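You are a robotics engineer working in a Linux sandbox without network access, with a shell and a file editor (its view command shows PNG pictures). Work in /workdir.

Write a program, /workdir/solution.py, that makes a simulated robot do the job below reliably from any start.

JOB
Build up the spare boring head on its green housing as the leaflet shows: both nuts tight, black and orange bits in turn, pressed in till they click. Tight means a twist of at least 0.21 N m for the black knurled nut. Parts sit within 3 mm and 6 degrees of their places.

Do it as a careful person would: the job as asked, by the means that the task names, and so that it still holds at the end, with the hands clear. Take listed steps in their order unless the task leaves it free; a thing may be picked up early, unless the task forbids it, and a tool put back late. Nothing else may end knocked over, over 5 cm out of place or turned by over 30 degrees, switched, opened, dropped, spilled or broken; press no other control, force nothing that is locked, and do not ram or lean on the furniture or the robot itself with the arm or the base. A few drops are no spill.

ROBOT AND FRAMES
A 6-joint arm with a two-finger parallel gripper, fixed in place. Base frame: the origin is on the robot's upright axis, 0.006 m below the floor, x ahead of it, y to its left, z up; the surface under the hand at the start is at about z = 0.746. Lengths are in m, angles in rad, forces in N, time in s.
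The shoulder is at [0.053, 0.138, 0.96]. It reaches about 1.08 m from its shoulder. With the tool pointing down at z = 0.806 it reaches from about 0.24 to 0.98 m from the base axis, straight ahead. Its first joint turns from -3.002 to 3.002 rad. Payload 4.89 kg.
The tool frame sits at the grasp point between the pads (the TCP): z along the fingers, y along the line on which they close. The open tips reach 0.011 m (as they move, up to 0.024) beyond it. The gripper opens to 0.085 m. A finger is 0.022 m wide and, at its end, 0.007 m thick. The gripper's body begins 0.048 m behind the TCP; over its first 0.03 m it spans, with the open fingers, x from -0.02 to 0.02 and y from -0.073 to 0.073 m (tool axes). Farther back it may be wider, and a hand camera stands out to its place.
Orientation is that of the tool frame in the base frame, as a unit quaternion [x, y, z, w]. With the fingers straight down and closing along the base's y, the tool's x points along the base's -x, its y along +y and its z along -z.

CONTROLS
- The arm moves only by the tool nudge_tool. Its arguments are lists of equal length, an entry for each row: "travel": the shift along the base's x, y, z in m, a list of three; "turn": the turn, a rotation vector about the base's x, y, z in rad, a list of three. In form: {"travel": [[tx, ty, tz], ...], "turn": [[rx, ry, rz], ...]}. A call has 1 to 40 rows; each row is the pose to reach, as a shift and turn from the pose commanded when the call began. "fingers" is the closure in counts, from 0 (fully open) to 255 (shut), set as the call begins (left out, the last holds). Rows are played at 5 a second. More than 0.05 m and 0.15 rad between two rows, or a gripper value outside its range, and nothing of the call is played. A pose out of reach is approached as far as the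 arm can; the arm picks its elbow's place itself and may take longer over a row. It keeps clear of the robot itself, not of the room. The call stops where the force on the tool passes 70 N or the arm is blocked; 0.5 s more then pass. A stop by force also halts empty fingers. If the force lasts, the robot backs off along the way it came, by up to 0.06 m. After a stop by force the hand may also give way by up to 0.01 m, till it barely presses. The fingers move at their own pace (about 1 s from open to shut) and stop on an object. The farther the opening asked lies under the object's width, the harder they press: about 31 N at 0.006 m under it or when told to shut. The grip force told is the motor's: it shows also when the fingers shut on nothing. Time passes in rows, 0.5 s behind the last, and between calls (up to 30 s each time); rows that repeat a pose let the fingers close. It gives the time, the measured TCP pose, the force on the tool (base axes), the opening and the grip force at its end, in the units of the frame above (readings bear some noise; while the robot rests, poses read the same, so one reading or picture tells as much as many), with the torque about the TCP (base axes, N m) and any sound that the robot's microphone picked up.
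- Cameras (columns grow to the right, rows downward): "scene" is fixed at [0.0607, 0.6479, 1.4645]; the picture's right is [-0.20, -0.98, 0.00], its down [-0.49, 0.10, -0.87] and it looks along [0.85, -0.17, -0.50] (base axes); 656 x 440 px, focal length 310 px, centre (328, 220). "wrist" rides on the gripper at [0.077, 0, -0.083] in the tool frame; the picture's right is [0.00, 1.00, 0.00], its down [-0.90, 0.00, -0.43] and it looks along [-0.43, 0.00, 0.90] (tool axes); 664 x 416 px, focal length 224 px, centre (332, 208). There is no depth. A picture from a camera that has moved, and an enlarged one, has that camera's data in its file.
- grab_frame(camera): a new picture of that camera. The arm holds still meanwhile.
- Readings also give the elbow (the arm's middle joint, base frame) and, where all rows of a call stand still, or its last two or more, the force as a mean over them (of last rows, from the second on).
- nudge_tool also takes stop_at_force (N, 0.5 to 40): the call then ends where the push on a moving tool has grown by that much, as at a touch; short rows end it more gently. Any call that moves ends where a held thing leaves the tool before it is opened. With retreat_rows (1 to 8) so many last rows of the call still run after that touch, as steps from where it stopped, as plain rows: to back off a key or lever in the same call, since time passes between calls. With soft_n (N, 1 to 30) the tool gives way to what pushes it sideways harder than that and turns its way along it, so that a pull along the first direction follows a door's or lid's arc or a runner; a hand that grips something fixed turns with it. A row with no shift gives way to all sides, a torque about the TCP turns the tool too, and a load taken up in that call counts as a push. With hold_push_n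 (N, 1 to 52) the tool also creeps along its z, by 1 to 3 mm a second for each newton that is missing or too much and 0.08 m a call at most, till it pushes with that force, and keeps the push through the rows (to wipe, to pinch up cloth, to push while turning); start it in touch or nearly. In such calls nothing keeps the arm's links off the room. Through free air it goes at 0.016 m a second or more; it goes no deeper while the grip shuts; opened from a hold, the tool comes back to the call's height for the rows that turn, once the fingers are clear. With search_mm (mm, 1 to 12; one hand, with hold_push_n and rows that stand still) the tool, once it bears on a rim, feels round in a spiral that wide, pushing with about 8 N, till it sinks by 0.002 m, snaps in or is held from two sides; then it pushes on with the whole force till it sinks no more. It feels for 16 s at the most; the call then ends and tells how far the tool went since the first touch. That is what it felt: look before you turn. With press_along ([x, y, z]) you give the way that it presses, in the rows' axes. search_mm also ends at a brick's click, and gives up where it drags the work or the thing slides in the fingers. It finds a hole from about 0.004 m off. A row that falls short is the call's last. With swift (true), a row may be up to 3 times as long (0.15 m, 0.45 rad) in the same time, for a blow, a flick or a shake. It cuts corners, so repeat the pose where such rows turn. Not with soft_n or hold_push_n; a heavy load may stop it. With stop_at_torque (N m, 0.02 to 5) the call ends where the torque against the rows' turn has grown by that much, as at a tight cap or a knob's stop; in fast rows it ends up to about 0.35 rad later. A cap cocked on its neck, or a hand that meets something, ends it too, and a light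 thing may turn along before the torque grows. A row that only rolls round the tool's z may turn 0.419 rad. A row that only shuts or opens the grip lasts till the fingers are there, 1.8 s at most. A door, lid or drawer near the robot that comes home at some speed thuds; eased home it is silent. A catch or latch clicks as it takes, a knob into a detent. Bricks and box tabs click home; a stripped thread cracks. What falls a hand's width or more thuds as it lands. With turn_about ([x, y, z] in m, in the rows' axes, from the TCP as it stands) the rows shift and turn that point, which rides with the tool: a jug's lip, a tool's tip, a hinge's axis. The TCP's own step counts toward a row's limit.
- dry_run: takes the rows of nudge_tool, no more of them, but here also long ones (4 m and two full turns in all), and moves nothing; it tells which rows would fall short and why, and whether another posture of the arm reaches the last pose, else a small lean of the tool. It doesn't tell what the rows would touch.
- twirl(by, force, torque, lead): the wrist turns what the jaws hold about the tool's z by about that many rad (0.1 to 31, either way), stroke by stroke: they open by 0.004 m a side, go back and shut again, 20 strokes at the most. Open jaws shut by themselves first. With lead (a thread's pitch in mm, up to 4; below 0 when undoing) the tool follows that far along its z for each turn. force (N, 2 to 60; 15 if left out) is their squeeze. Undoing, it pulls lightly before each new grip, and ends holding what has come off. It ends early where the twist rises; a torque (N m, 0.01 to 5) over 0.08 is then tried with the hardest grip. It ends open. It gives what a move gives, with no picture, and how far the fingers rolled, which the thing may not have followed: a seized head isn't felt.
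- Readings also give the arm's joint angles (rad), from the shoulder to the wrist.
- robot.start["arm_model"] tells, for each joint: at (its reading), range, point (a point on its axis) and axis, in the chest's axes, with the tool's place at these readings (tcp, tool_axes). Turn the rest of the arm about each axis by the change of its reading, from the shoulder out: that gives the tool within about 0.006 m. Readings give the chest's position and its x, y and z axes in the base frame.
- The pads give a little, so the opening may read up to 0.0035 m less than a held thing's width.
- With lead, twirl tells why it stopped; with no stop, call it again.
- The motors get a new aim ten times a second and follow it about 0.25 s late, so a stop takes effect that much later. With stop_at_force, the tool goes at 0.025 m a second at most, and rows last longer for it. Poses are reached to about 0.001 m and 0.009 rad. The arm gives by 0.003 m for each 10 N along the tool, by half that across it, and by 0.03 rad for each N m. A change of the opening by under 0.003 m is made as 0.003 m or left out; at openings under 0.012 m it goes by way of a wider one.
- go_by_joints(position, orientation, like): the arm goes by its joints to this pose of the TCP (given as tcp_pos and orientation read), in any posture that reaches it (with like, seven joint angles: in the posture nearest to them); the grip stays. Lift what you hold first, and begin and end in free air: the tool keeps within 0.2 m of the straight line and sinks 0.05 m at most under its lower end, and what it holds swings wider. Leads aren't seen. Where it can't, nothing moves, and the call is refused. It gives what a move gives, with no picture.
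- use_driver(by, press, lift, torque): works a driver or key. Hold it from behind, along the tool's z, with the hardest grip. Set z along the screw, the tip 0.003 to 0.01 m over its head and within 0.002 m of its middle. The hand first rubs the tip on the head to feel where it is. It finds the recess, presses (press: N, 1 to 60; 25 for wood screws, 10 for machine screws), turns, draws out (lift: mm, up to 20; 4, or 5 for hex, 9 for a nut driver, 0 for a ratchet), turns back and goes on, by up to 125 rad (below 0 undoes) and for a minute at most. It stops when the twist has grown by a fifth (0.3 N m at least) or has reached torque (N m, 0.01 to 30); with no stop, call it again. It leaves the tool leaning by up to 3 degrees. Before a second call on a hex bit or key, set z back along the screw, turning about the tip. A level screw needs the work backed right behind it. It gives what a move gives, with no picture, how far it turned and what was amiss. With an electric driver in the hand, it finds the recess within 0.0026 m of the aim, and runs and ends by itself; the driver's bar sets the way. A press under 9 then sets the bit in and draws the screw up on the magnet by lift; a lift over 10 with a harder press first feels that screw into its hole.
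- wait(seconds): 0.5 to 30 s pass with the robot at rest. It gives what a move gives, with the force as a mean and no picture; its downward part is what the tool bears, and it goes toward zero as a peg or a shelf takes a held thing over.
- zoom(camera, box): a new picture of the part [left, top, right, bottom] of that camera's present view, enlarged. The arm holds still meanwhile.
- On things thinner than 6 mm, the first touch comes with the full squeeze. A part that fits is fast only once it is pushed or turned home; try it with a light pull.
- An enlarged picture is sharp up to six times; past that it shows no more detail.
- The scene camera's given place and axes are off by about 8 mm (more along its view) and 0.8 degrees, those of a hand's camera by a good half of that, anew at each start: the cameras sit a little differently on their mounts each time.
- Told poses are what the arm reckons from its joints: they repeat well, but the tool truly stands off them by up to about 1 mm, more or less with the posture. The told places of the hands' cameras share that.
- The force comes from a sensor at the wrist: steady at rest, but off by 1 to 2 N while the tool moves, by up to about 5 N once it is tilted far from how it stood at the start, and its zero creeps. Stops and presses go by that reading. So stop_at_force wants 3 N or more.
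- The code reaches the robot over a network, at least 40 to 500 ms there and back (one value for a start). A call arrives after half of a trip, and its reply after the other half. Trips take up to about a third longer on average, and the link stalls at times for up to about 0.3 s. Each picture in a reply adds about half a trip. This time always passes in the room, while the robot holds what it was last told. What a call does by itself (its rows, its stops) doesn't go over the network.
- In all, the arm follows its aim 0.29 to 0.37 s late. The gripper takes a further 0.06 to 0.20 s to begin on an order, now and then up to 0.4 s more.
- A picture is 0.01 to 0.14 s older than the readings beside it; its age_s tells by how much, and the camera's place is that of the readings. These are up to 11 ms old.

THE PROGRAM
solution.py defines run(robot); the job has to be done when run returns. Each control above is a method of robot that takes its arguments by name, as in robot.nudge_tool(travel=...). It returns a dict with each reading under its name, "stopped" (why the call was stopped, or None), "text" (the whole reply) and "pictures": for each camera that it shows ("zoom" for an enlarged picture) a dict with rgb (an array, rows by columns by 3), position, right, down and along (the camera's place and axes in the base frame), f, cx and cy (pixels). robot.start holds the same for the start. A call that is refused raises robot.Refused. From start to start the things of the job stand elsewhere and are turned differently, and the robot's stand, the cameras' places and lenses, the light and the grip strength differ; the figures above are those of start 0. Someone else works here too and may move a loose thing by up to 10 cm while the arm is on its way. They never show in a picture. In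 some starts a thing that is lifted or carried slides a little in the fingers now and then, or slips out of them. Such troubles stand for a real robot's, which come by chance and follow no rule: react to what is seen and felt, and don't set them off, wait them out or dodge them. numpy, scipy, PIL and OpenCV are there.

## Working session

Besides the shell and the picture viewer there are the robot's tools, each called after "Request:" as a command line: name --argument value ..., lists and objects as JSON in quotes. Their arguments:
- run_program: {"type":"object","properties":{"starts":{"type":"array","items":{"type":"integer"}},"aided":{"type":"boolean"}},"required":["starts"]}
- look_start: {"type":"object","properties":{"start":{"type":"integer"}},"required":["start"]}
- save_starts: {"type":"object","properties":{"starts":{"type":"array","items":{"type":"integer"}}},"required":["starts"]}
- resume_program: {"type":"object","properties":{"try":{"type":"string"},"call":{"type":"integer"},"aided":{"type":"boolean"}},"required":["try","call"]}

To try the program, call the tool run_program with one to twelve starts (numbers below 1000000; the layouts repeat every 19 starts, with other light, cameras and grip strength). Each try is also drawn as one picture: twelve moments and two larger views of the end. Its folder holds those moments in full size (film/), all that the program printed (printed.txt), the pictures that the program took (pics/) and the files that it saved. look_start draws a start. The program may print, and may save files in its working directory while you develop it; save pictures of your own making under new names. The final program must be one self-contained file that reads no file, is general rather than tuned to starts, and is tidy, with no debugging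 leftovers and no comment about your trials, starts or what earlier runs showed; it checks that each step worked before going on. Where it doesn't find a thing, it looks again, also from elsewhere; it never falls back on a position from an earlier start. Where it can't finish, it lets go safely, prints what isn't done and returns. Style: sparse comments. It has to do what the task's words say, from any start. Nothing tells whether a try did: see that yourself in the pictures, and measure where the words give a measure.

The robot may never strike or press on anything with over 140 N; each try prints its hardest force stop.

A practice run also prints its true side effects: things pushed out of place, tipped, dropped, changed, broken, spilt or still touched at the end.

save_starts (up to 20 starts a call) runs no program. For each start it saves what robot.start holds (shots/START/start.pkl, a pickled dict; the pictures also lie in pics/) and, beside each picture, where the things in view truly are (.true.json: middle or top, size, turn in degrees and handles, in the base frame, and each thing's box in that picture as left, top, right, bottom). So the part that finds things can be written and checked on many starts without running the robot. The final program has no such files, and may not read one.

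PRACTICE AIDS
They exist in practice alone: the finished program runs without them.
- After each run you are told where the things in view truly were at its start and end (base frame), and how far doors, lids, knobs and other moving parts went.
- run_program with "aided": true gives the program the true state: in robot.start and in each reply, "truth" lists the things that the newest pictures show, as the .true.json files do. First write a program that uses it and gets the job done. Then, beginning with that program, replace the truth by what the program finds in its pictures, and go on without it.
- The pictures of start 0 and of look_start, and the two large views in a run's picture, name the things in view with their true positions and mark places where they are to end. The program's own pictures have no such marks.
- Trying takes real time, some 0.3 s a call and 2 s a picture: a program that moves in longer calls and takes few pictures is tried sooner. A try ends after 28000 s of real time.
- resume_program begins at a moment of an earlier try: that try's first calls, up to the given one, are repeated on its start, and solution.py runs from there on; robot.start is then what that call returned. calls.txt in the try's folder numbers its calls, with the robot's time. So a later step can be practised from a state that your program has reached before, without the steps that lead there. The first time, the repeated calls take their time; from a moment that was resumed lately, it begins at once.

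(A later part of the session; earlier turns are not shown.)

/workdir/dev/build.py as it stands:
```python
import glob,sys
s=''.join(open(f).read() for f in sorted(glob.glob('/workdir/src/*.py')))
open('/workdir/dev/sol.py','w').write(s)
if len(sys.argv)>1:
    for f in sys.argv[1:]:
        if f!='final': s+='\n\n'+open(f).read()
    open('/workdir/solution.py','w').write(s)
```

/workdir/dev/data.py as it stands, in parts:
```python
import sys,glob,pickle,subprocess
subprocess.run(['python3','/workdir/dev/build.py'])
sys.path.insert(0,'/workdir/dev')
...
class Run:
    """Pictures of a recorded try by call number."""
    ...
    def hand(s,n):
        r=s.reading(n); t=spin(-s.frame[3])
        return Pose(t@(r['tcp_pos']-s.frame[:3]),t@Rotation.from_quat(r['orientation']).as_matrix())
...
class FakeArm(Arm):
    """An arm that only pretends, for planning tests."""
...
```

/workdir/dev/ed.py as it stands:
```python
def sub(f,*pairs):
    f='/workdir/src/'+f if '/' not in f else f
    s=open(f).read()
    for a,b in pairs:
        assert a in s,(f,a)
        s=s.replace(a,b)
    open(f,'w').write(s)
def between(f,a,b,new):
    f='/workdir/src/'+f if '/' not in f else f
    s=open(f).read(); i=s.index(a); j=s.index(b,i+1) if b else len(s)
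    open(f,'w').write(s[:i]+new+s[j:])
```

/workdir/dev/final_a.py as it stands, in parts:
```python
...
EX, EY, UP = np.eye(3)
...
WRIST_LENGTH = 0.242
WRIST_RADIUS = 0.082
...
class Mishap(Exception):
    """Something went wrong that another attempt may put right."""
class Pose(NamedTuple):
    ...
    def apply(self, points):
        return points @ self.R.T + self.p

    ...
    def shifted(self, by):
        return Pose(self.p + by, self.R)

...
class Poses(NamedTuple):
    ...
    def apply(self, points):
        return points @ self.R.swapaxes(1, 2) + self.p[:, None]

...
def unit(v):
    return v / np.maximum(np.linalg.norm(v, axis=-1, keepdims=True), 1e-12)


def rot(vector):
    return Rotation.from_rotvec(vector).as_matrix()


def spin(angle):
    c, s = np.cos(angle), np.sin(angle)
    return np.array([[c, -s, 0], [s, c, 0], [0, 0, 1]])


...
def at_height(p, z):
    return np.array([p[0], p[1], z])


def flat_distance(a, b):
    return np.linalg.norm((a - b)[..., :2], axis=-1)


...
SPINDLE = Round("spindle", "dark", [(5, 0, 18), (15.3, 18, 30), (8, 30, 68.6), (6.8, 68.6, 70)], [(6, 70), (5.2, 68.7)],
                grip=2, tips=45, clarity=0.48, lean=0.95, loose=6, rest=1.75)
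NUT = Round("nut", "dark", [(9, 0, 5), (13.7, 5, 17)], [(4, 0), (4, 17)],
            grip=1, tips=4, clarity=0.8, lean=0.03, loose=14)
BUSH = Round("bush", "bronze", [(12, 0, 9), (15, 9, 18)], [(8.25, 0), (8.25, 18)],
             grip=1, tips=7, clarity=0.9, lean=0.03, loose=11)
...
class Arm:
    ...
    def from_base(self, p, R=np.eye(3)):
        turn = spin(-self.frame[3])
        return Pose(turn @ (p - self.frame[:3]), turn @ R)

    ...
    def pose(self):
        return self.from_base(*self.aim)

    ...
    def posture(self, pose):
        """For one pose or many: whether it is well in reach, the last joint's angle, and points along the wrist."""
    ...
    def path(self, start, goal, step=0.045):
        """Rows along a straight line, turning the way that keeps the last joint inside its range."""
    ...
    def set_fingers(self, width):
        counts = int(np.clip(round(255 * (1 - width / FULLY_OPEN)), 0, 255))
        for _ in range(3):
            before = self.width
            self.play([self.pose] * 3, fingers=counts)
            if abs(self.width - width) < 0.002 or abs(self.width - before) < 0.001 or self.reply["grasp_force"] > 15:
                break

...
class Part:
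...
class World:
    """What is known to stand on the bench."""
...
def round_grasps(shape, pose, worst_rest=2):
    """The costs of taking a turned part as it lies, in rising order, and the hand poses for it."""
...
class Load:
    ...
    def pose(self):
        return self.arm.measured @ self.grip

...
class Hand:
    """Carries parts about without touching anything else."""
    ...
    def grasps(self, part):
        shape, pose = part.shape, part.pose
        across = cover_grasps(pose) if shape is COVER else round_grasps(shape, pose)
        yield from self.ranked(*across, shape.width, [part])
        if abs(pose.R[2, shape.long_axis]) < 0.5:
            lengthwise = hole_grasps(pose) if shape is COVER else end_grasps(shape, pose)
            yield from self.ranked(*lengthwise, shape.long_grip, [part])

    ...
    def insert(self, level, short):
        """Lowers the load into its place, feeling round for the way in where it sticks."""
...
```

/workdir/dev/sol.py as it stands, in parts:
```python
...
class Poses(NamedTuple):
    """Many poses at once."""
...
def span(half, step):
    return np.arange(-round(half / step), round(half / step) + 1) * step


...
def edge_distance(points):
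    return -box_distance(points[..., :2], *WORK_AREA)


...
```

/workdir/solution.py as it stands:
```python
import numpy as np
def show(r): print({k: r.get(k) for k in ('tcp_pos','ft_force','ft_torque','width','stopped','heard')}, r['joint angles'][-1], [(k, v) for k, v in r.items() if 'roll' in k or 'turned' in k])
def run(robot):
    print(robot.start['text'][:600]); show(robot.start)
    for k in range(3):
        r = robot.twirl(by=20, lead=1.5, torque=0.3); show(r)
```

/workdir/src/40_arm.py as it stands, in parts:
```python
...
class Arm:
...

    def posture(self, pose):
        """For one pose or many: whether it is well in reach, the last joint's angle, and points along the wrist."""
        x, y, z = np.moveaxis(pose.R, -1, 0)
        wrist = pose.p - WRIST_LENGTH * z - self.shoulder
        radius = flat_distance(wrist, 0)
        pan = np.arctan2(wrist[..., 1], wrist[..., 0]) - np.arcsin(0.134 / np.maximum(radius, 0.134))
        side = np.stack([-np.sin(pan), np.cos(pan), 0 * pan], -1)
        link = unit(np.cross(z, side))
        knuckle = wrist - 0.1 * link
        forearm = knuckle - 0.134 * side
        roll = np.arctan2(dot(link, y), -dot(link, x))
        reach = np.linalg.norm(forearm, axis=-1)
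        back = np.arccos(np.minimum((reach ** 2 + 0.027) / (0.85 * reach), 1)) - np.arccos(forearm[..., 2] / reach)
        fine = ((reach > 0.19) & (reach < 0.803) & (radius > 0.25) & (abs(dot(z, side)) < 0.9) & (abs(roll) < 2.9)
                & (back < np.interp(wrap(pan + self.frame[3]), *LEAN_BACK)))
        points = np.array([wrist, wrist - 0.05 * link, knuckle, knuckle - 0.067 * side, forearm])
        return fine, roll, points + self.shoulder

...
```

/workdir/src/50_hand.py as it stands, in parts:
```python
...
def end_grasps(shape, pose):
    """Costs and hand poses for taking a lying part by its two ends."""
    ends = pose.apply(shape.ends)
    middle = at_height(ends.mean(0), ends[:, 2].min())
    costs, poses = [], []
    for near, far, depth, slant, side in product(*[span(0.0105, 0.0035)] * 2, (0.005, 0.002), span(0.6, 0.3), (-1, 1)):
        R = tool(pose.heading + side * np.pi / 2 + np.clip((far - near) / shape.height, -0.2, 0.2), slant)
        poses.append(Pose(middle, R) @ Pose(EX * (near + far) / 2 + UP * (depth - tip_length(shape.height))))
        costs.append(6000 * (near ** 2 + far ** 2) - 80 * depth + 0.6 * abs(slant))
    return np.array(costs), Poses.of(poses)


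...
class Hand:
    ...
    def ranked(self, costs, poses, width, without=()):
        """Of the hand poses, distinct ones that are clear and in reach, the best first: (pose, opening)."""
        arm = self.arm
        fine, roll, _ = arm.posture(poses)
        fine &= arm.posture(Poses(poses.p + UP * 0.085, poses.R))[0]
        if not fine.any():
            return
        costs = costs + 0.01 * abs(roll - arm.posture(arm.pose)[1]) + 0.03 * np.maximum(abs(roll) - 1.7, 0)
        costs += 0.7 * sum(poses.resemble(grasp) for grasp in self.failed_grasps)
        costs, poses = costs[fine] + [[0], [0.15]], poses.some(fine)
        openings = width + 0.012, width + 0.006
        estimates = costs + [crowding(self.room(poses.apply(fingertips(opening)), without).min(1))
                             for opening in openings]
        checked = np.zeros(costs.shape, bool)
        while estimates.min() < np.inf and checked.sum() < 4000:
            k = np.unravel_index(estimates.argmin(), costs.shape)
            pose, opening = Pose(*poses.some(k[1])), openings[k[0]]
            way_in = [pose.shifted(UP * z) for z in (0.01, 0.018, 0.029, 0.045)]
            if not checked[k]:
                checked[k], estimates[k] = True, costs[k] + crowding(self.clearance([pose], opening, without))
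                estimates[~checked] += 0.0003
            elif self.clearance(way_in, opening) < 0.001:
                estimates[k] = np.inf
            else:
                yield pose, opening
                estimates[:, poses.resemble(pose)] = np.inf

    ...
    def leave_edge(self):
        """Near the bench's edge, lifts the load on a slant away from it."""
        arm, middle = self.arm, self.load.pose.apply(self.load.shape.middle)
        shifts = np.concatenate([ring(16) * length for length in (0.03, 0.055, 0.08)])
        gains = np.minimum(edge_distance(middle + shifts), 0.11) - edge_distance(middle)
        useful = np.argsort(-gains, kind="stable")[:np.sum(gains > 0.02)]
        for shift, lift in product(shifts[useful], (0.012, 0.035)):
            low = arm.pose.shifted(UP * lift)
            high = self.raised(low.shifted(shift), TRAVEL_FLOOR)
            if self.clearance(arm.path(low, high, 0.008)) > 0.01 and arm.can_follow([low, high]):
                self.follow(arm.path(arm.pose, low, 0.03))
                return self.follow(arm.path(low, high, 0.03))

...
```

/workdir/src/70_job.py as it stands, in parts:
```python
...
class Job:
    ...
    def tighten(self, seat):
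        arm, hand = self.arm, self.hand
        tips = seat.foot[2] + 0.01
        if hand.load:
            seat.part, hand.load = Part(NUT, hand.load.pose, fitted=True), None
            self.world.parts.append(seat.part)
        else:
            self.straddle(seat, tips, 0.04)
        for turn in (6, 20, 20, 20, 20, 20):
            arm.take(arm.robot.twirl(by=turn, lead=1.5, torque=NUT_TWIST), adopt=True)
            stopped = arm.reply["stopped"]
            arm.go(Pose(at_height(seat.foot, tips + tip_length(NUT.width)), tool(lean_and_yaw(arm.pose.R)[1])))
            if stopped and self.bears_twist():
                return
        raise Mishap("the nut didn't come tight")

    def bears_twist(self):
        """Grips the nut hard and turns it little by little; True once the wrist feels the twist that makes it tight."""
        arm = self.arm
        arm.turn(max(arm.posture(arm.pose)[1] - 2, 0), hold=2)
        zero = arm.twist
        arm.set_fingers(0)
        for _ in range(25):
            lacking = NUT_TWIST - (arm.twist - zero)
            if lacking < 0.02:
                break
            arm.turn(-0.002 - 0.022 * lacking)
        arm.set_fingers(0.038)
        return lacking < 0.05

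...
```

Request:
resume_program --try "029_start134" --call 376

```text
start 134: the program ran to its end; ended at 793 s after 3 calls; force stops 0; side effects: none; picture: runs/031_start134/film.png
truly, at the start (base frame, m): geared spindle middle [0.621, 0.449, 0.778], turned -81.0 degrees; geared spindle middle [0.813, 0.541, 0.778], turned 16.0 degrees; geared spindle middle [0.648, 0.722, 0.778], turned -128.0 degrees; geared spindle middle [0.723, 0.757, 0.778], turned 130.0 degrees; geared spindle middle [0.538, 0.758, 0.778], turned 74.0 degrees; head cover middle [0.566, 0.429, 0.764], turned -86.0 degrees; bronze bush middle [0.817, 0.307, 0.752], turned -153.0 degrees; bronze bush middle [0.647, 0.389, 0.753], turned -166.0 degrees; bronze bush middle [0.651, 0.307, 0.752], turned 50.0 degrees; bronze bush middle [0.792, 0.133, 0.752], turned 171.0 degrees; bronze bush middle [0.777, 0.373, 0.752], turned -79.0 degrees; black knurled nut middle [0.491, 0.586, 0.752], turned -175.0 degrees; black knurled nut middle [0.817, 0.437, 0.752], turned -167.0 degrees; black boring bit middle [0.596, 0.22, 0.785], turned -86.0 degrees; orange boring bit middle [0.74, 0.231, 0.785], turned -86.0 degrees; black boring bit middle [0.644, 0.224, 0.785], turned -86.0 degrees
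truly, at the end (base frame, m): geared spindle middle [0.701, 0.375, 0.798], turned -85.0 degrees; geared spindle middle [0.696, 0.439, 0.798], turned 71.0 degrees; geared spindle middle [0.693, 0.47, 0.798], turned -104.0 degrees; geared spindle middle [0.691, 0.503, 0.798], turned 151.0 degrees; geared spindle middle [0.698, 0.407, 0.798], turned -6.0 degrees; head cover middle [0.696, 0.438, 0.8], turned -86.0 degrees; bronze bush middle [0.817, 0.307, 0.752], turned -153.0 degrees; bronze bush middle [0.647, 0.389, 0.753], turned -166.0 degrees; bronze bush middle [0.651, 0.307, 0.752], turned 50.0 degrees; bronze bush middle [0.792, 0.133, 0.752], turned 171.0 degrees; bronze bush middle [0.777, 0.373, 0.752], turned -79.0 degrees; black knurled nut middle [0.687, 0.55, 0.814], turned 173.0 degrees; black knurled nut middle [0.704, 0.327, 0.814], turned 77.0 degrees; black boring bit middle [0.596, 0.22, 0.785], turned -86.0 degrees; orange boring bit middle [0.74, 0.231, 0.785], turned -86.0 degrees; black boring bit middle [0.644, 0.224, 0.785], turned -86.0 degrees
time: 786.1
tcp_pos: [0.7048, 0.3268, 0.8451]
orientation: [-0.266, 0.964, 0.0, 0.004]
ft_force: [-0.1, 0.1, 0.6]
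mean force: [0.08, -0.31, 1.4]
ft_torque: [-0.03, -0.02, 0.01]
width: 0.0
grasp_force: 29.3
joint angles: [0.283, 0.693, 0.0, 1.415, 2.117, 1.571, -0.255]
elbow: [0.319, 0.0822, 1.2871]
chest position: [-0.0002, -0.0, 0.9601]
chest axes: [[1.0, 0.0, 0.0], [0.0, 1.0, 0.0], [0.0, 0.0, 1.0]]
fingers rolled: 0.0
strokes: 0
stopped: the jaws are shut, and hold nothing
{'tcp_pos': [0.7048, 0.3268, 0.8451], 'ft_force': [-0.1, 0.1, 0.6], 'ft_torque': [-0.03, -0.02, 0.01], 'width': 0.0, 'stopped': 'the jaws are shut, and hold nothing', 'heard': None} -0.255 [('fingers rolled', 0.0)]
{'tcp_pos': [0.7049, 0.3268, 0.8451], 'ft_force': [-0.1, 0.1, 0.3], 'ft_torque': [-0.02, -0.02, 0.01], 'width': 0.0, 'stopped': 'the jaws are shut, and hold nothing', 'heard': None} -0.255 [('fingers rolled', 0.0)]
{'tcp_pos': [0.7049, 0.3268, 0.8451], 'ft_force': [-0.3, 0.1, 0.3], 'ft_torque': [-0.02, -0.05, 0.01], 'width': 0.0, 'stopped': 'the jaws are shut, and hold nothing', 'heard': None} -0.255 [('fingers rolled', 0.0)]
{'tcp_pos': [0.7049, 0.3268, 0.8451], 'ft_force': [-0.3, 0.0, 0.4], 'ft_torque': [-0.01, -0.04, 0.01], 'width': 0.0, 'stopped': 'the jaws are shut, and hold nothing', 'heard': None} -0.255 [('fingers rolled', 0.0)]
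```

```bash
cd /workdir && cp dev/final_a.py solution.py && cat > dev/t46.py <<'E'
from data import *
R=Run('/workdir/runs/030_start134')
for n in list(range(303,310))+list(range(337,358)):
    e=R.ev[n]; r=e[2]
    print(n,e[0][:5],e[1].get('fingers',''),np.round(np.array(e[1]['travel'][-1])*1000,1) if 'travel' in e[1] else '',np.round(R.hand(n).p*1000,1),r['ft_force'][2],r['ft_torque'][2],r['width'],r.get('fingers rolled',''))
E
cd dev; python3 t46.py
```

```text
303 nudge  [0.1 0.1 2.4] [-111.8   -0.3   96.2] -0.6 0.01 0.0413 
304 twirl   [-111.8   -0.1   96.1] 0.0 0.01 0.0416 0.314
305 nudge  [ 0.1  0.2 -0.3] [-111.8   -0.1   96.1] 0.0 0.0 0.0416 
306 nudge  [0. 0. 0.] [-111.8   -0.1   96.1] 0.1 0.0 0.0416 
307 nudge 255 [0. 0. 0.] [-111.8   -0.1   96.1] 0.8 -0.06 0.0267 
308 nudge  [0. 0. 0.] [-111.8   -0.1   96.1] 0.0 0.28 0.0267 
309 nudge 141 [0. 0. 0.] [-111.7   -0.1   96.1] -0.1 0.0 0.0383 
337 nudge  [0. 0. 0.] [111.8   0.6  97.4] 0.6 0.03 0.0271 
338 twirl   [112.    0.4  96.8] -0.1 0.01 0.0413 6.004
339 nudge  [-0.4  0.  -1. ] [111.9   0.3  95.7] 0.0 0.01 0.0413 
340 twirl   [112.1   0.2  93.7] 0.2 0.01 0.0413 15.882
341 nudge  [-0.2  0.1  2.1] [111.9   0.7  95.9] 0.2 0.01 0.0413 
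342 twirl   [112.5   1.1  94. ] 0.5 0.01 0.0413 15.708
343 nudge  [-1.1  0.4  1.8] [111.8  -0.3  96. ] 0.2 0.0 0.0413 
344 twirl   [112.1   0.1  96.4] 0.2 0.0 0.0416 0.122
345 nudge  [-0.1  0.1 -0.6] [112.1   0.2  96. ] 0.4 0.02 0.0416 
346 nudge  [0. 0. 0.] [112.    0.2  95.9] 0.3 0.01 0.0416 
347 nudge 255 [0. 0. 0.] [112.1   0.2  96. ] 1.1 0.09 0.0271 
348 nudge  [0. 0. 0.] [112.1   0.2  95.9] 0.5 0.16 0.0271 
349 nudge  [0. 0. 0.] [112.1   0.2  95.9] 0.4 0.15 0.0271 
350 nudge  [0. 0. 0.] [112.1   0.2  95.9] 0.3 0.17 0.0271 
351 nudge  [0. 0. 0.] [112.1   0.2  95.9] 0.4 0.14 0.0271 
352 nudge  [0. 0. 0.] [112.1   0.2  95.9] 0.3 0.17 0.0267 
353 nudge  [0. 0. 0.] [112.1   0.2  95.9] 0.4 0.14 0.0267 
354 nudge  [0. 0. 0.] [112.    0.2  95.9] 0.6 0.23 0.0271 
355 nudge  [0. 0. 0.] [111.8   0.5  95.9] 0.1 0.21 0.0271 
356 nudge  [0. 0. 0.] [111.8   0.5  95.9] 0.4 0.3 0.0271 
357 nudge 141 [0. 0. 0.] [111.8   0.5  95.9] 0.5 0.01 0.0383 
```

```bash
cd /workdir && cat > solution.py <<'E'
def run(robot):
    r = robot.start
    print({k: r.get(k) for k in ('tcp_pos','ft_force','ft_torque','width','stopped','fingers rolled','strokes')}, r['joint angles'][-1])
E
```

```text
(no output)
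```

Request:
resume_program --try "029_start134" --call 346

```text
start 134: the program ran to its end; ended at 750 s after 0 calls; force stops 0; side effects: none; picture: runs/032_start134/film.png
truly, at the start (base frame, m): geared spindle middle [0.621, 0.449, 0.778], turned -81.0 degrees; geared spindle middle [0.813, 0.541, 0.778], turned 16.0 degrees; geared spindle middle [0.648, 0.722, 0.778], turned -128.0 degrees; geared spindle middle [0.723, 0.757, 0.778], turned 130.0 degrees; geared spindle middle [0.538, 0.758, 0.778], turned 74.0 degrees; head cover middle [0.566, 0.429, 0.764], turned -86.0 degrees; bronze bush middle [0.817, 0.307, 0.752], turned -153.0 degrees; bronze bush middle [0.647, 0.389, 0.753], turned -166.0 degrees; bronze bush middle [0.651, 0.307, 0.752], turned 50.0 degrees; bronze bush middle [0.792, 0.133, 0.752], turned 171.0 degrees; bronze bush middle [0.777, 0.373, 0.752], turned -79.0 degrees; black knurled nut middle [0.491, 0.586, 0.752], turned -175.0 degrees; black knurled nut middle [0.817, 0.437, 0.752], turned -167.0 degrees; black boring bit middle [0.596, 0.22, 0.785], turned -86.0 degrees; orange boring bit middle [0.74, 0.231, 0.785], turned -86.0 degrees; black boring bit middle [0.644, 0.224, 0.785], turned -86.0 degrees
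truly, at the end (base frame, m): geared spindle middle [0.701, 0.375, 0.798], turned -85.0 degrees; geared spindle middle [0.696, 0.439, 0.798], turned 71.0 degrees; geared spindle middle [0.693, 0.47, 0.798], turned -104.0 degrees; geared spindle middle [0.691, 0.503, 0.798], turned 151.0 degrees; geared spindle middle [0.698, 0.407, 0.798], turned -6.0 degrees; head cover middle [0.696, 0.438, 0.8], turned -86.0 degrees; bronze bush middle [0.817, 0.307, 0.752], turned -153.0 degrees; bronze bush middle [0.647, 0.389, 0.753], turned -166.0 degrees; bronze bush middle [0.651, 0.307, 0.752], turned 50.0 degrees; bronze bush middle [0.792, 0.133, 0.752], turned 171.0 degrees; bronze bush middle [0.777, 0.373, 0.752], turned -79.0 degrees; black knurled nut middle [0.687, 0.55, 0.814], turned 173.0 degrees; black knurled nut middle [0.704, 0.327, 0.814], turned 77.0 degrees; black boring bit middle [0.596, 0.22, 0.785], turned -86.0 degrees; orange boring bit middle [0.74, 0.231, 0.785], turned -86.0 degrees; black boring bit middle [0.644, 0.224, 0.785], turned -86.0 degrees
{'tcp_pos': [0.7037, 0.3285, 0.8452], 'ft_force': [0.0, 0.4, 0.2], 'ft_torque': [-0.05, -0.02, 0.01], 'width': 0.0, 'stopped': 'the grip shut on nothing', 'fingers rolled': 0.0, 'strokes': 0} -0.435
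```

Request:
resume_program --try "029_start134" --call 351

```text
start 134: the program ran to its end; ended at 756 s after 0 calls; force stops 0; side effects: head nut is still touched; picture: runs/033_start134/film.png
truly, at the start (base frame, m): geared spindle middle [0.621, 0.449, 0.778], turned -81.0 degrees; geared spindle middle [0.813, 0.541, 0.778], turned 16.0 degrees; geared spindle middle [0.648, 0.722, 0.778], turned -128.0 degrees; geared spindle middle [0.723, 0.757, 0.778], turned 130.0 degrees; geared spindle middle [0.538, 0.758, 0.778], turned 74.0 degrees; head cover middle [0.566, 0.429, 0.764], turned -86.0 degrees; bronze bush middle [0.817, 0.307, 0.752], turned -153.0 degrees; bronze bush middle [0.647, 0.389, 0.753], turned -166.0 degrees; bronze bush middle [0.651, 0.307, 0.752], turned 50.0 degrees; bronze bush middle [0.792, 0.133, 0.752], turned 171.0 degrees; bronze bush middle [0.777, 0.373, 0.752], turned -79.0 degrees; black knurled nut middle [0.491, 0.586, 0.752], turned -175.0 degrees; black knurled nut middle [0.817, 0.437, 0.752], turned -167.0 degrees; black boring bit middle [0.596, 0.22, 0.785], turned -86.0 degrees; orange boring bit middle [0.74, 0.231, 0.785], turned -86.0 degrees; black boring bit middle [0.644, 0.224, 0.785], turned -86.0 degrees
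truly, at the end (base frame, m): geared spindle middle [0.701, 0.375, 0.798], turned -85.0 degrees; geared spindle middle [0.696, 0.439, 0.798], turned 71.0 degrees; geared spindle middle [0.693, 0.47, 0.798], turned -104.0 degrees; geared spindle middle [0.691, 0.503, 0.798], turned 151.0 degrees; geared spindle middle [0.698, 0.407, 0.798], turned -6.0 degrees; head cover middle [0.696, 0.438, 0.8], turned -86.0 degrees; bronze bush middle [0.817, 0.307, 0.752], turned -153.0 degrees; bronze bush middle [0.647, 0.389, 0.753], turned -166.0 degrees; bronze bush middle [0.651, 0.307, 0.752], turned 50.0 degrees; bronze bush middle [0.792, 0.133, 0.752], turned 171.0 degrees; bronze bush middle [0.777, 0.373, 0.752], turned -79.0 degrees; black knurled nut middle [0.687, 0.55, 0.814], turned 173.0 degrees; black knurled nut middle [0.704, 0.327, 0.814], turned 77.0 degrees; black boring bit middle [0.596, 0.22, 0.785], turned -86.0 degrees; orange boring bit middle [0.74, 0.231, 0.785], turned -86.0 degrees; black boring bit middle [0.644, 0.224, 0.785], turned -86.0 degrees
{'tcp_pos': [0.7039, 0.3277, 0.8451], 'ft_force': [-2.2, 1.0, 14.1], 'ft_torque': [-0.06, 0.17, 0.07], 'width': 0.0, 'stopped': None, 'fingers rolled': None, 'strokes': None} -0.424
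```

```bash
cd /workdir && cp dev/final_a.py solution.py && cat > /tmp/e.py <<'E'
import sys; sys.path.insert(0,'/workdir/dev')
from ed import *
sub('src/70_job.py',
('''            stopped = arm.reply["stopped"]
''','''            stopped = arm.reply["stopped"]
            arm.set_fingers(0.041)
'''),
('''        arm.set_fingers(0)
        for _ in range(25):
''','''        arm.set_fingers(0)
        if abs(arm.width - NUT.width) > 0.004:
            raise Mishap("the fingers missed the nut")
        for _ in range(25):
'''))
E
python3 /tmp/e.py; cat > dev/t47.py <<'E'
from data import *
arm=FakeArm(np.array([.673,.3255,.7465,np.radians(-92)])); w=World(); w.leaflet=Pose(np.array([0,.22,0])); h=Hand(arm,w)
def reach(pose):
    x,y,z=np.moveaxis(pose.R,-1,0); wrist=pose.p-WRIST_LENGTH*z-arm.shoulder; radius=flat_distance(wrist,0)
    pan=np.arctan2(wrist[...,1],wrist[...,0])-np.arcsin(.134/radius); side=np.stack([-np.sin(pan),np.cos(pan),0*pan],-1)
    return np.linalg.norm(wrist-.1*unit(np.cross(z,side))-.134*side,axis=-1)
m=arm.from_base(np.array([.796,.773,.76])).p; out=unit(at_height(m-arm.shoulder,0)); print(m,flat_distance(m,arm.shoulder))
for sh in (SPINDLE,NUT,BUSH):
  for r in (1.0,1.03,1.05,1.067,1.085):
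    row=[]
    for hd in np.arange(0,6.28,.785):
        R=spin(hd+np.arctan2(out[1],out[0]))@rot(EY*sh.rests[1]); p=Pose(at_height(arm.shoulder+out*r,0)-R@(UP*sh.height/2),R); p=p.shifted(-UP*p.apply(sh.cloud)[:,2].min())
        c,ps=round_grasps(sh,p); ok=arm.posture(ps)[2][...,2].min(0)>WRIST_RADIUS
        part=Part(sh,p); w.parts=[part]
        row.append('%.3f%s'%(reach(ps)[ok].min(),'*' if next(h.grasps(part),None) else ' '))
    print(sh.name,r,*row)
E
cd dev; python3 t47.py; python3 - <<'E'
import pickle,glob
s=pickle.load(open(glob.glob('/workdir/shots/*/start.pkl')[0],'rb'))
print([(j['point']) for j in s['arm_model']['joints']] if 'joints' in s['arm_model'] else s['arm_model'])
E
```

```text
[-0.45152003  0.10730755  0.0135    ] 1.0673448364984954
spindle 1.0 0.772* 0.789* 0.807* 0.758* 0.704* 0.747* 0.806* 0.791*
spindle 1.03 0.802  0.820  0.837* 0.788* 0.734* 0.777* 0.837* 0.821 
spindle 1.05 0.822  0.840  0.857  0.807  0.754* 0.797  0.857  0.842 
spindle 1.067 0.840  0.857  0.875  0.824  0.771* 0.814  0.874  0.859 
spindle 1.085 0.858  0.875  0.893  0.842  0.790* 0.833  0.892  0.877 
nut 1.0 0.726* 0.759* 0.806* 0.767* 0.720* 0.756* 0.806* 0.771*
nut 1.03 0.756* 0.790* 0.836* 0.797* 0.750* 0.786* 0.836* 0.801*
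nut 1.05 0.776* 0.810  0.856  0.817  0.770* 0.806  0.856  0.821 
nut 1.067 0.793  0.827  0.874  0.834  0.787* 0.823  0.874  0.838 
nut 1.085 0.811  0.845  0.892  0.852  0.805  0.841  0.892  0.855 
bush 1.0 0.727* 0.760* 0.806* 0.766* 0.721* 0.755* 0.806* 0.772*
bush 1.03 0.757* 0.791* 0.836* 0.796* 0.752* 0.786* 0.836* 0.802 
bush 1.05 0.777* 0.811  0.857* 0.816  0.772* 0.806  0.856* 0.822 
bush 1.067 0.794  0.828  0.874  0.833  0.789* 0.823  0.874  0.839 
bush 1.085 0.812  0.846  0.892  0.851  0.807  0.841  0.892  0.856 
{'at': [0.82467, 0.05934, 0.0, 1.63136, 1.6907, 1.5708, 0.82502], 'range': [[-2.96706, 2.96706], [-1.65806, 1.95477], [0.0, 0.0], [0.03491, 2.86234], [-1.15192, 4.76475], [-2.96706, 2.96706], [-3.05433, 3.05433]], 'point': [[0.06, 0.0, 0.0], [-0.0413, 0.0937, 0.0], [-0.0413, 0.0937, 0.0], [0.072, 0.0233, 0.4242], [0.3362, 0.3091, 0.3774], [0.2429, 0.3953, 0.3774], [0.3108, 0.4687, 0.2774]], 'axis': [[0.0, 0.0, 1.0], [-0.7344, 0.6788, 0.0], [0.0, 0.0, 0.0], [-0.7344, 0.6788, 0.0], [0.7344, -0.6788, 0.0], [-0.6788, -0.7344, 0.0001], [0.0, -0.0001, -1.0]], 'slides': [False, False, False, False, False, False, False], 'tcp': [0.3108, 0.4687, 0.1353], 'tool_axes': [[-1.0, 0.0002, 0.0], [0.0002, 1.0, -0.0001], [0.0, -0.0001, -1.0]]}
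```

```bash
cd /workdir && cat > /tmp/e.py <<'E'
import sys; sys.path.insert(0,'/workdir/dev')
from ed import *
sub('src/40_arm.py',
('def posture(self, pose):','def posture(self, pose, stretch=0.0):'),
('''        fine = ((reach > 0.19) & (reach < 0.803) & (radius > 0.25) & (abs(dot(z, side)) < 0.9) & (abs(roll) < 2.9)
                & (back <''','''        fine = ((reach > 0.19) & (reach < 0.803 + stretch) & (radius > 0.25) & (abs(dot(z, side)) < 0.9)
                & (abs(roll) < 2.9) & (back <'''))
sub('src/50_hand.py',
('''        fine, roll, _ = arm.posture(poses)
        fine &= arm.posture(Poses(poses.p + UP * 0.085, poses.R))[0]
''','''        lifted, roll = Poses(poses.p + UP * 0.085, poses.R), arm.posture(poses)[1]
        easy, fine = (arm.posture(poses, stretch)[0] & arm.posture(lifted, stretch)[0] for stretch in (0, 0.011))
'''),
('''        costs += 0.7 * sum(''','''        costs += 2.5 * ~easy + 0.7 * sum('''),
('span(0.6, 0.3), (-1, 1)','span(0.9, 0.3), (-1, 1)'),
('''"""Near the bench's edge, lifts the load on a slant away from it."""''','''"""Near the edge of the bench or of the arm's reach, lifts the load on a slant away from it."""'''),
('''        gains = np.minimum(edge_distance(middle + shifts), 0.11) - edge_distance(middle)
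''','''        here, there = (np.minimum(edge_distance(points), 1.04 - flat_distance(points, arm.shoulder))
                       for points in (middle, middle + shifts))
        gains = np.minimum(there, 0.11) - here
'''))
E
python3 /tmp/e.py; cd dev; python3 t47.py; cat exp4.py
```

```text
[-0.45152003  0.10730755  0.0135    ] 1.0673448364984954
spindle 1.0 0.772* 0.789* 0.807* 0.758* 0.704* 0.747* 0.806* 0.791*
spindle 1.03 0.802* 0.820  0.837* 0.788* 0.734* 0.777* 0.837* 0.821*
spindle 1.05 0.822  0.840  0.857* 0.807  0.754* 0.797* 0.857* 0.842 
spindle 1.067 0.840  0.857  0.875  0.824  0.771* 0.814  0.874  0.859 
spindle 1.085 0.858  0.875  0.893  0.842  0.790* 0.833  0.892  0.877 
nut 1.0 0.726* 0.759* 0.806* 0.767* 0.720* 0.756* 0.806* 0.771*
nut 1.03 0.756* 0.790* 0.836* 0.797* 0.750* 0.786* 0.836* 0.801*
nut 1.05 0.776* 0.810* 0.856* 0.817  0.770* 0.806* 0.856* 0.821 
nut 1.067 0.793* 0.827  0.874  0.834  0.787* 0.823  0.874  0.838 
nut 1.085 0.811  0.845  0.892  0.852  0.805  0.841  0.892  0.855 
bush 1.0 0.727* 0.760* 0.806* 0.766* 0.721* 0.755* 0.806* 0.772*
bush 1.03 0.757* 0.791* 0.836* 0.796* 0.752* 0.786* 0.836* 0.802*
bush 1.05 0.777* 0.811* 0.857* 0.816  0.772* 0.806* 0.856* 0.822 
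bush 1.067 0.794* 0.828  0.874  0.833  0.789* 0.823  0.874  0.839 
bush 1.085 0.812  0.846  0.892  0.851  0.807  0.841  0.892  0.856 
# development only: lays parts on their sides and takes them by their ends, off centre
_g0, _e0 = Hand.grasps, end_grasps
MODE = [None]
def _grasps(s, part):
    if MODE[0] == 'slant':
        c, P = round_grasps(part.shape, part.pose); k = abs(P.R[:, 2, 2] + .707) < .03
        return s.ranked(c[k], P.some(k), part.shape.width, [part])
    if MODE[0] == 'ends':
        c, P = _e0(part.shape, part.pose)
        off = abs(np.einsum('ni,ni->n', part.pose.apply(part.shape.ends).mean(0) - P.p, P.R[:, :, 0]))
        k = off > (.0095 if _os.getcwd().endswith('0') else .005)
        return s.ranked(c[k], P.some(k), part.shape.height, [part])
    return _g0(s, part)
Hand.grasps = _grasps
def _build(s):
    s.eyes.locate_fixture(); s.eyes.calibrate(); views = s.eyes.survey(SURVEY); s.world.find_leaflet(views); s.eyes.search(views)
    for shape in (BLACK_BIT, SPINDLE, BUSH, NUT, ORANGE_BIT):
        try:
            MODE[0] = 'slant'; part = s.next_loose(shape); s.pick(part); assert s.hand.lay_down(1, False); part = s.hand.release(); s.hand.rise()
            MODE[0] = 'ends'; s.pick(part); part = s.hand.park(); MODE[0] = None; s.eyes.refind(part); print(shape.name, 'ok')
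        except Mishap as e:
            print(shape.name, MODE, e); MODE[0] = None; s.recover(s.steps[0])
Job.build = _build
```

```bash
cd /workdir && python3 dev/t18.py 2>&1 | sed 's/([^)]*)/*/g; s/<[0-9]*>[0-9]*>/</g' | cut -c1-130; python3 dev/build.py final; awk 'length>120' solution.py; cp solution.py dev/final_b.py; diff dev/final_a.py solution.py | grep -c '^>'
```

```text
0 13s sp sp sp sp* sp* co nu nu < bu < bu bu bu bu bl or bl or bl
1 9s sp < sp* sp* sp* sp* co < nu nu < bu bu bu bu bu bl or bl or bl
2 7s sp sp sp sp* sp* co nu* nu nu* nu < bu bu < bu < bu bu bl or bl or bl
3 7s sp sp sp* sp* sp* co < nu nu bu < bu < bu bu bu bl or bl or bl
4 8s < sp sp sp sp sp co nu nu* nu < bu bu bu bu bu bl or bl or bl
5 8s < sp sp sp sp sp co nu nu < bu bu bu bu bu bl or bl or bl
6 8s sp sp sp* sp* sp* co nu nu < bu bu < bu bu bu bl or bl or bl
7 9s sp sp < sp sp sp co < nu nu < bu < bu < bu bu bu bl or bl or bl
8 9s sp < sp sp sp sp co nu nu < bu < bu bu < bu bu* bl or bl or bl
9 7s sp sp sp sp !!one spindle is missing co < nu nu < bu* bu < bu bu bu bu bl or bl or bl
10 7s < sp sp sp sp sp* co nu nu < bu bu < bu bu bu bl or bl or bl
11 8s sp sp < sp sp sp co nu* nu nu* nu bu bu < bu bu bu bl or bl or bl
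12 7s < sp* sp* sp sp sp co nu nu bu < bu < bu bu < bu* bu bl or bl or bl
13 8s < sp sp sp sp sp co < nu nu bu bu bu bu bu bl or bl or bl
14 8s sp sp sp sp sp co nu nu < bu < bu < bu bu bu bl or bl or bl
15 7s sp sp sp sp !!one spindle is missing co nu nu* nu < bu < bu bu bu bu bl or bl or bl
14
```

```bash
cd /workdir && cmp solution.py dev/final_b.py && echo same && wc solution.py && python3 -c "import solution" && ls
```

```text
same
 1750  9658 82264 solution.py
a.png
b.png
dev
mont.py
pics
runs
shots
solution.py
src
start0
truth.py
```

Request:
run_program --starts '[135,136,137,138,139,140]'

```text
start 135: the program ran to its end; ended at 1270 s after 798 calls; force stops 0; side effects: none; picture: runs/034_start135/film.png
truly, at the start (base frame, m): geared spindle middle [0.806, 0.336, 0.785], turned -139.0 degrees; geared spindle middle [0.864, 0.67, 0.785], turned 103.0 degrees; geared spindle middle [0.878, 0.58, 0.785], turned 146.0 degrees; geared spindle middle [0.641, 0.374, 0.785], turned -122.0 degrees; geared spindle middle [0.806, 0.464, 0.785], turned 135.0 degrees; head cover middle [0.568, 0.327, 0.771], turned -92.0 degrees; bronze bush middle [0.601, 0.062, 0.759], turned -102.0 degrees; bronze bush middle [0.788, 0.199, 0.759], turned 147.0 degrees; bronze bush middle [0.745, -0.008, 0.759], turned -155.0 degrees; bronze bush middle [0.52, 0.037, 0.759], turned 163.0 degrees; bronze bush middle [0.823, 0.025, 0.759], turned -78.0 degrees; black knurled nut middle [0.749, 0.654, 0.758], turned -36.0 degrees; black knurled nut middle [0.645, 0.751, 0.758], turned -108.0 degrees; black boring bit middle [0.575, 0.116, 0.792], turned -92.0 degrees; orange boring bit middle [0.719, 0.112, 0.792], turned -92.0 degrees; black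 boring bit middle [0.623, 0.115, 0.792], turned -92.0 degrees
truly, at the end (base frame, m): geared spindle middle [0.697, 0.291, 0.805], turned 171.0 degrees; geared spindle middle [0.7, 0.386, 0.805], turned -11.0 degrees; geared spindle middle [0.699, 0.355, 0.805], turned -129.0 degrees; geared spindle middle [0.696, 0.259, 0.805], turned -129.0 degrees; geared spindle middle [0.698, 0.322, 0.805], turned 125.0 degrees; head cover middle [0.698, 0.323, 0.807], turned -92.0 degrees; bronze bush middle [0.699, 0.355, 0.811], turned -21.0 degrees; bronze bush middle [0.696, 0.259, 0.812], turned 160.0 degrees; bronze bush middle [0.698, 0.323, 0.811], turned -125.0 degrees; bronze bush middle [0.7, 0.387, 0.811], turned -144.0 degrees; bronze bush middle [0.697, 0.291, 0.811], turned -59.0 degrees; black knurled nut middle [0.702, 0.434, 0.82], turned -63.0 degrees; black knurled nut middle [0.694, 0.211, 0.82], turned -151.0 degrees; black boring bit middle [0.7, 0.386, 0.859], turned -73.0 degrees; orange boring bit middle [0.699, 0.355, 0.859], turned -43.0 degrees; black boring bit middle [0.698, 0.322, 0.859], turned -73.0 degrees
The boring head is built up.

start 136: the program ran to its end; ended at 1298 s after 755 calls; force stops 0; side effects: none; picture: runs/034_start136/film.png
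truly, at the start (base frame, m): geared spindle middle [0.793, 0.626, 0.783], turned 91.0 degrees; geared spindle middle [0.824, 0.307, 0.783], turned 111.0 degrees; geared spindle middle [0.727, 0.653, 0.783], turned 100.0 degrees; geared spindle middle [0.837, 0.553, 0.783], turned -45.0 degrees; geared spindle middle [0.756, 0.217, 0.783], turned -134.0 degrees; head cover middle [0.571, 0.296, 0.769], turned -86.0 degrees; bronze bush middle [0.641, 0.161, 0.757], turned 173.0 degrees; bronze bush middle [0.853, -0.012, 0.757], turned 97.0 degrees; bronze bush middle [0.674, -0.014, 0.757], turned -20.0 degrees; bronze bush middle [0.796, 0.356, 0.757], turned 87.0 degrees; bronze bush middle [0.837, 0.219, 0.757], turned 32.0 degrees; black knurled nut middle [0.542, 0.617, 0.756], turned -108.0 degrees; black knurled nut middle [0.613, 0.66, 0.756], turned -164.0 degrees; black boring bit middle [0.6, 0.087, 0.79], turned -86.0 degrees; orange boring bit middle [0.744, 0.098, 0.79], turned -86.0 degrees; black boring bit middle [0.648, 0.091, 0.79], turned -86.0 degrees
truly, at the end (base frame, m): geared spindle middle [0.699, 0.337, 0.803], turned 10.0 degrees; geared spindle middle [0.706, 0.241, 0.803], turned 103.0 degrees; geared spindle middle [0.704, 0.273, 0.803], turned 15.0 degrees; geared spindle middle [0.701, 0.305, 0.803], turned -137.0 degrees; geared spindle middle [0.696, 0.369, 0.803], turned -64.0 degrees; head cover middle [0.701, 0.305, 0.805], turned -86.0 degrees; bronze bush middle [0.697, 0.369, 0.81], turned -113.0 degrees; bronze bush middle [0.701, 0.305, 0.81], turned 122.0 degrees; bronze bush middle [0.699, 0.337, 0.81], turned 26.0 degrees; bronze bush middle [0.706, 0.241, 0.81], turned 127.0 degrees; bronze bush middle [0.704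, 0.273, 0.81], turned 37.0 degrees; black knurled nut middle [0.693, 0.417, 0.818], turned -131.0 degrees; black knurled nut middle [0.709, 0.193, 0.818], turned 132.0 degrees; black boring bit middle [0.697, 0.369, 0.857], turned -67.0 degrees; orange boring bit middle [0.699, 0.337, 0.857], turned -37.0 degrees; black boring bit middle [0.701, 0.305, 0.857], turned -68.0 degrees
The boring head is built up.

start 137: the program ran to its end; ended at 1336 s after 763 calls; force stops 0; side effects: none; picture: runs/034_start137/film.png
truly, at the start (base frame, m): geared spindle middle [0.793, 0.417, 0.773], turned 53.0 degrees; geared spindle middle [0.483, 0.468, 0.773], turned -11.0 degrees; geared spindle middle [0.586, 0.652, 0.773], turned -111.0 degrees; geared spindle middle [0.714, 0.61, 0.773], turned 156.0 degrees; geared spindle middle [0.641, 0.591, 0.773], turned 2.0 degrees; head cover middle [0.536, 0.304, 0.759], turned -92.0 degrees; bronze bush middle [0.794, 0.091, 0.747], turned 1.0 degrees; bronze bush middle [0.742, -0.031, 0.747], turned 53.0 degrees; bronze bush middle [0.608, 0.27, 0.747], turned -36.0 degrees; bronze bush middle [0.794, 0.252, 0.747], turned 46.0 degrees; bronze bush middle [0.737, 0.274, 0.747], turned -124.0 degrees; black knurled nut middle [0.81, 0.328, 0.746], turned 132.0 degrees; black boring bit middle [0.541, 0.094, 0.78], turned -92.0 degrees; orange boring bit middle [0.685, 0.087, 0.78], turned -92.0 degrees; black boring bit middle [0.589, 0.092, 0.78], turned -92.0 degrees; orange boring bit middle [0.733, 0.085, 0.78], turned -92.0 degrees
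truly, at the end (base frame, m): geared spindle middle [0.667, 0.33, 0.793], turned 50.0 degrees; geared spindle middle [0.663, 0.235, 0.793], turned -36.0 degrees; geared spindle middle [0.666, 0.299, 0.793], turned -141.0 degrees; geared spindle middle [0.669, 0.362, 0.793], turned 142.0 degrees; geared spindle middle [0.665, 0.267, 0.793], turned -68.0 degrees; head cover middle [0.666, 0.299, 0.795], turned -92.0 degrees; bronze bush middle [0.666, 0.299, 0.799], turned 26.0 degrees; bronze bush middle [0.669, 0.363, 0.799], turned 147.0 degrees; bronze bush middle [0.663, 0.235, 0.799], turned 56.0 degrees; bronze bush middle [0.665, 0.267, 0.799], turned 51.0 degrees; bronze bush middle [0.668, 0.33, 0.799], turned -68.0 degrees; black knurled nut middle [0.661, 0.187, 0.808], turned -61.0 degrees; black knurled nut middle [0.671, 0.41, 0.808], turned -28.0 degrees; black boring bit middle [0.669, 0.362, 0.847], turned -73.0 degrees; orange boring bit middle [0.667, 0.33, 0.847], turned -44.0 degrees; black boring bit middle [0.666, 0.299, 0.847], turned -73.0 degrees
The boring head is built up.

start 138: the program ran to its end; ended at 1490 s after 889 calls; force stops 0; side effects: none; picture: runs/034_start138/film.png
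truly, at the start (base frame, m): geared spindle middle [0.414, 0.431, 0.773], turned -14.0 degrees; geared spindle middle [0.773, 0.461, 0.773], turned -179.0 degrees; geared spindle middle [0.537, 0.653, 0.773], turned 20.0 degrees; geared spindle middle [0.542, 0.595, 0.773], turned -49.0 degrees; geared spindle middle [0.524, 0.524, 0.773], turned -126.0 degrees; head cover middle [0.475, 0.23, 0.759], turned -87.0 degrees; bronze bush middle [0.689, 0.184, 0.747], turned 132.0 degrees; bronze bush middle [0.78, 0.092, 0.747], turned -79.0 degrees; bronze bush middle [0.696, 0.252, 0.747], turned -180.0 degrees; bronze bush middle [0.68, -0.08, 0.747], turned -112.0 degrees; bronze bush middle [0.748, 0.201, 0.747], turned 93.0 degrees; black knurled nut middle [0.694, 0.396, 0.747], turned -12.0 degrees; black knurled nut middle [0.768, 0.302, 0.747], turned -75.0 degrees; black boring bit middle [0.5, 0.021, 0.78], turned -87.0 degrees; orange boring bit middle [0.644, 0.029, 0.78], turned -87.0 degrees; black boring bit middle [0.548, 0.024, 0.78], turned -87.0 degrees
truly, at the end (base frame, m): geared spindle middle [0.608, 0.173, 0.793], turned -32.0 degrees; geared spindle middle [0.602, 0.302, 0.793], turned 175.0 degrees; geared spindle middle [0.604, 0.27, 0.793], turned -10.0 degrees; geared spindle middle [0.605, 0.237, 0.793], turned -78.0 degrees; geared spindle middle [0.607, 0.205, 0.793], turned 145.0 degrees; head cover middle [0.605, 0.238, 0.795], turned -87.0 degrees; bronze bush middle [0.604, 0.27, 0.8], turned -123.0 degrees; bronze bush middle [0.607, 0.206, 0.8], turned -24.0 degrees; bronze bush middle [0.608, 0.174, 0.8], turned 150.0 degrees; bronze bush middle [0.602, 0.302, 0.8], turned -61.0 degrees; bronze bush middle [0.605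, 0.238, 0.8], turned 149.0 degrees; black knurled nut middle [0.599, 0.349, 0.809], turned -27.0 degrees; black knurled nut middle [0.611, 0.125, 0.809], turned -99.0 degrees; black boring bit middle [0.602, 0.302, 0.847], turned -57.0 degrees; orange boring bit middle [0.604, 0.27, 0.847], turned -27.0 degrees; black boring bit middle [0.605, 0.237, 0.847], turned -57.0 degrees
Trying again: the bush isn't properly in the fingers.
The boring head is built up.

start 139: the program ran to its end; ended at 1218 s after 754 calls; force stops 0; side effects: none; picture: runs/034_start139/film.png
truly, at the start (base frame, m): geared spindle middle [0.826, 0.529, 0.785], turned -51.0 degrees; geared spindle middle [0.659, 0.676, 0.785], turned -143.0 degrees; geared spindle middle [0.782, 0.335, 0.785], turned -45.0 degrees; geared spindle middle [0.596, 0.317, 0.785], turned 11.0 degrees; geared spindle middle [0.729, 0.615, 0.785], turned 86.0 degrees; head cover middle [0.531, 0.287, 0.771], turned -90.0 degrees; bronze bush middle [0.576, 0.122, 0.759], turned 145.0 degrees; bronze bush middle [0.486, 0.112, 0.759], turned 37.0 degrees; bronze bush middle [0.761, 0.266, 0.759], turned -43.0 degrees; bronze bush middle [0.709, 0.002, 0.759], turned 75.0 degrees; bronze bush middle [0.64, -0.044, 0.759], turned 144.0 degrees; black knurled nut middle [0.663, 0.607, 0.758], turned -77.0 degrees; black knurled nut middle [0.749, 0.394, 0.758], turned -24.0 degrees; black boring bit middle [0.544, 0.077, 0.792], turned -90.0 degrees; orange boring bit middle [0.688, 0.077, 0.792], turned -90.0 degrees; black boring bit middle [0.592, 0.077, 0.792], turned -90.0 degrees
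truly, at the end (base frame, m): geared spindle middle [0.662, 0.351, 0.805], turned 9.0 degrees; geared spindle middle [0.661, 0.286, 0.805], turned 178.0 degrees; geared spindle middle [0.661, 0.255, 0.805], turned -94.0 degrees; geared spindle middle [0.661, 0.223, 0.805], turned 7.0 degrees; geared spindle middle [0.662, 0.318, 0.805], turned 37.0 degrees; head cover middle [0.662, 0.287, 0.807], turned -90.0 degrees; bronze bush middle [0.662, 0.319, 0.812], turned 156.0 degrees; bronze bush middle [0.662, 0.351, 0.812], turned 119.0 degrees; bronze bush middle [0.661, 0.223, 0.812], turned -43.0 degrees; bronze bush middle [0.661, 0.255, 0.812], turned 149.0 degrees; bronze bush middle [0.661, 0.287, 0.812], turned -141.0 degrees; black knurled nut middle [0.661, 0.175, 0.82], turned -111.0 degrees; black knurled nut middle [0.662, 0.399, 0.82], turned -33.0 degrees; black boring bit middle [0.662, 0.351, 0.859], turned -71.0 degrees; orange boring bit middle [0.662, 0.319, 0.859], turned -41.0 degrees; black boring bit middle [0.661, 0.286, 0.859], turned -71.0 degrees
The boring head is built up.

start 140: the program ran to its end; ended at 1235 s after 749 calls; force stops 0; side effects: none; picture: runs/034_start140/film.png
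truly, at the start (base frame, m): geared spindle middle [0.627, 0.621, 0.765], turned -106.0 degrees; geared spindle middle [0.765, 0.322, 0.765], turned -179.0 degrees; geared spindle middle [0.607, 0.413, 0.765], turned 161.0 degrees; geared spindle middle [0.518, 0.665, 0.765], turned -76.0 degrees; geared spindle middle [0.757, 0.434, 0.765], turned -30.0 degrees; head cover middle [0.54, 0.341, 0.751], turned -91.0 degrees; bronze bush middle [0.569, 0.044, 0.739], turned -40.0 degrees; bronze bush middle [0.498, 0.162, 0.739], turned 35.0 degrees; bronze bush middle [0.488, 0.089, 0.739], turned -169.0 degrees; bronze bush middle [0.594, 0.185, 0.739], turned -6.0 degrees; black knurled nut middle [0.479, 0.385, 0.739], turned -115.0 degrees; black boring bit middle [0.549, 0.131, 0.772], turned -91.0 degrees; black boring bit middle [0.597, 0.13, 0.772], turned -91.0 degrees; black boring bit middle [0.645, 0.129, 0.772], turned -91.0 degrees
truly, at the end (base frame, m): geared spindle middle [0.672, 0.402, 0.785], turned -128.0 degrees; geared spindle middle [0.669, 0.306, 0.785], turned 132.0 degrees; geared spindle middle [0.668, 0.274, 0.785], turned 141.0 degrees; geared spindle middle [0.67, 0.338, 0.785], turned -106.0 degrees; geared spindle middle [0.671, 0.37, 0.785], turned -31.0 degrees; head cover middle [0.67, 0.339, 0.787], turned -91.0 degrees; bronze bush middle [0.671, 0.37, 0.792], turned 20.0 degrees; bronze bush middle [0.669, 0.306, 0.792], turned -42.0 degrees; bronze bush middle [0.67, 0.338, 0.792], turned 24.0 degrees; bronze bush middle [0.672, 0.402, 0.792], turned -114.0 degrees; bronze bush middle [0.668, 0.274, 0.792], turned 37.0 degrees; black knurled nut middle [0.667, 0.226, 0.801], turned -63.0 degrees; black knurled nut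 middle [0.673, 0.45, 0.801], turned -116.0 degrees; black boring bit middle [0.672, 0.402, 0.839], turned -72.0 degrees; orange boring bit middle [0.671, 0.37, 0.839], turned -42.0 degrees; black boring bit middle [0.67, 0.338, 0.839], turned -72.0 degrees
The boring head is built up.
```

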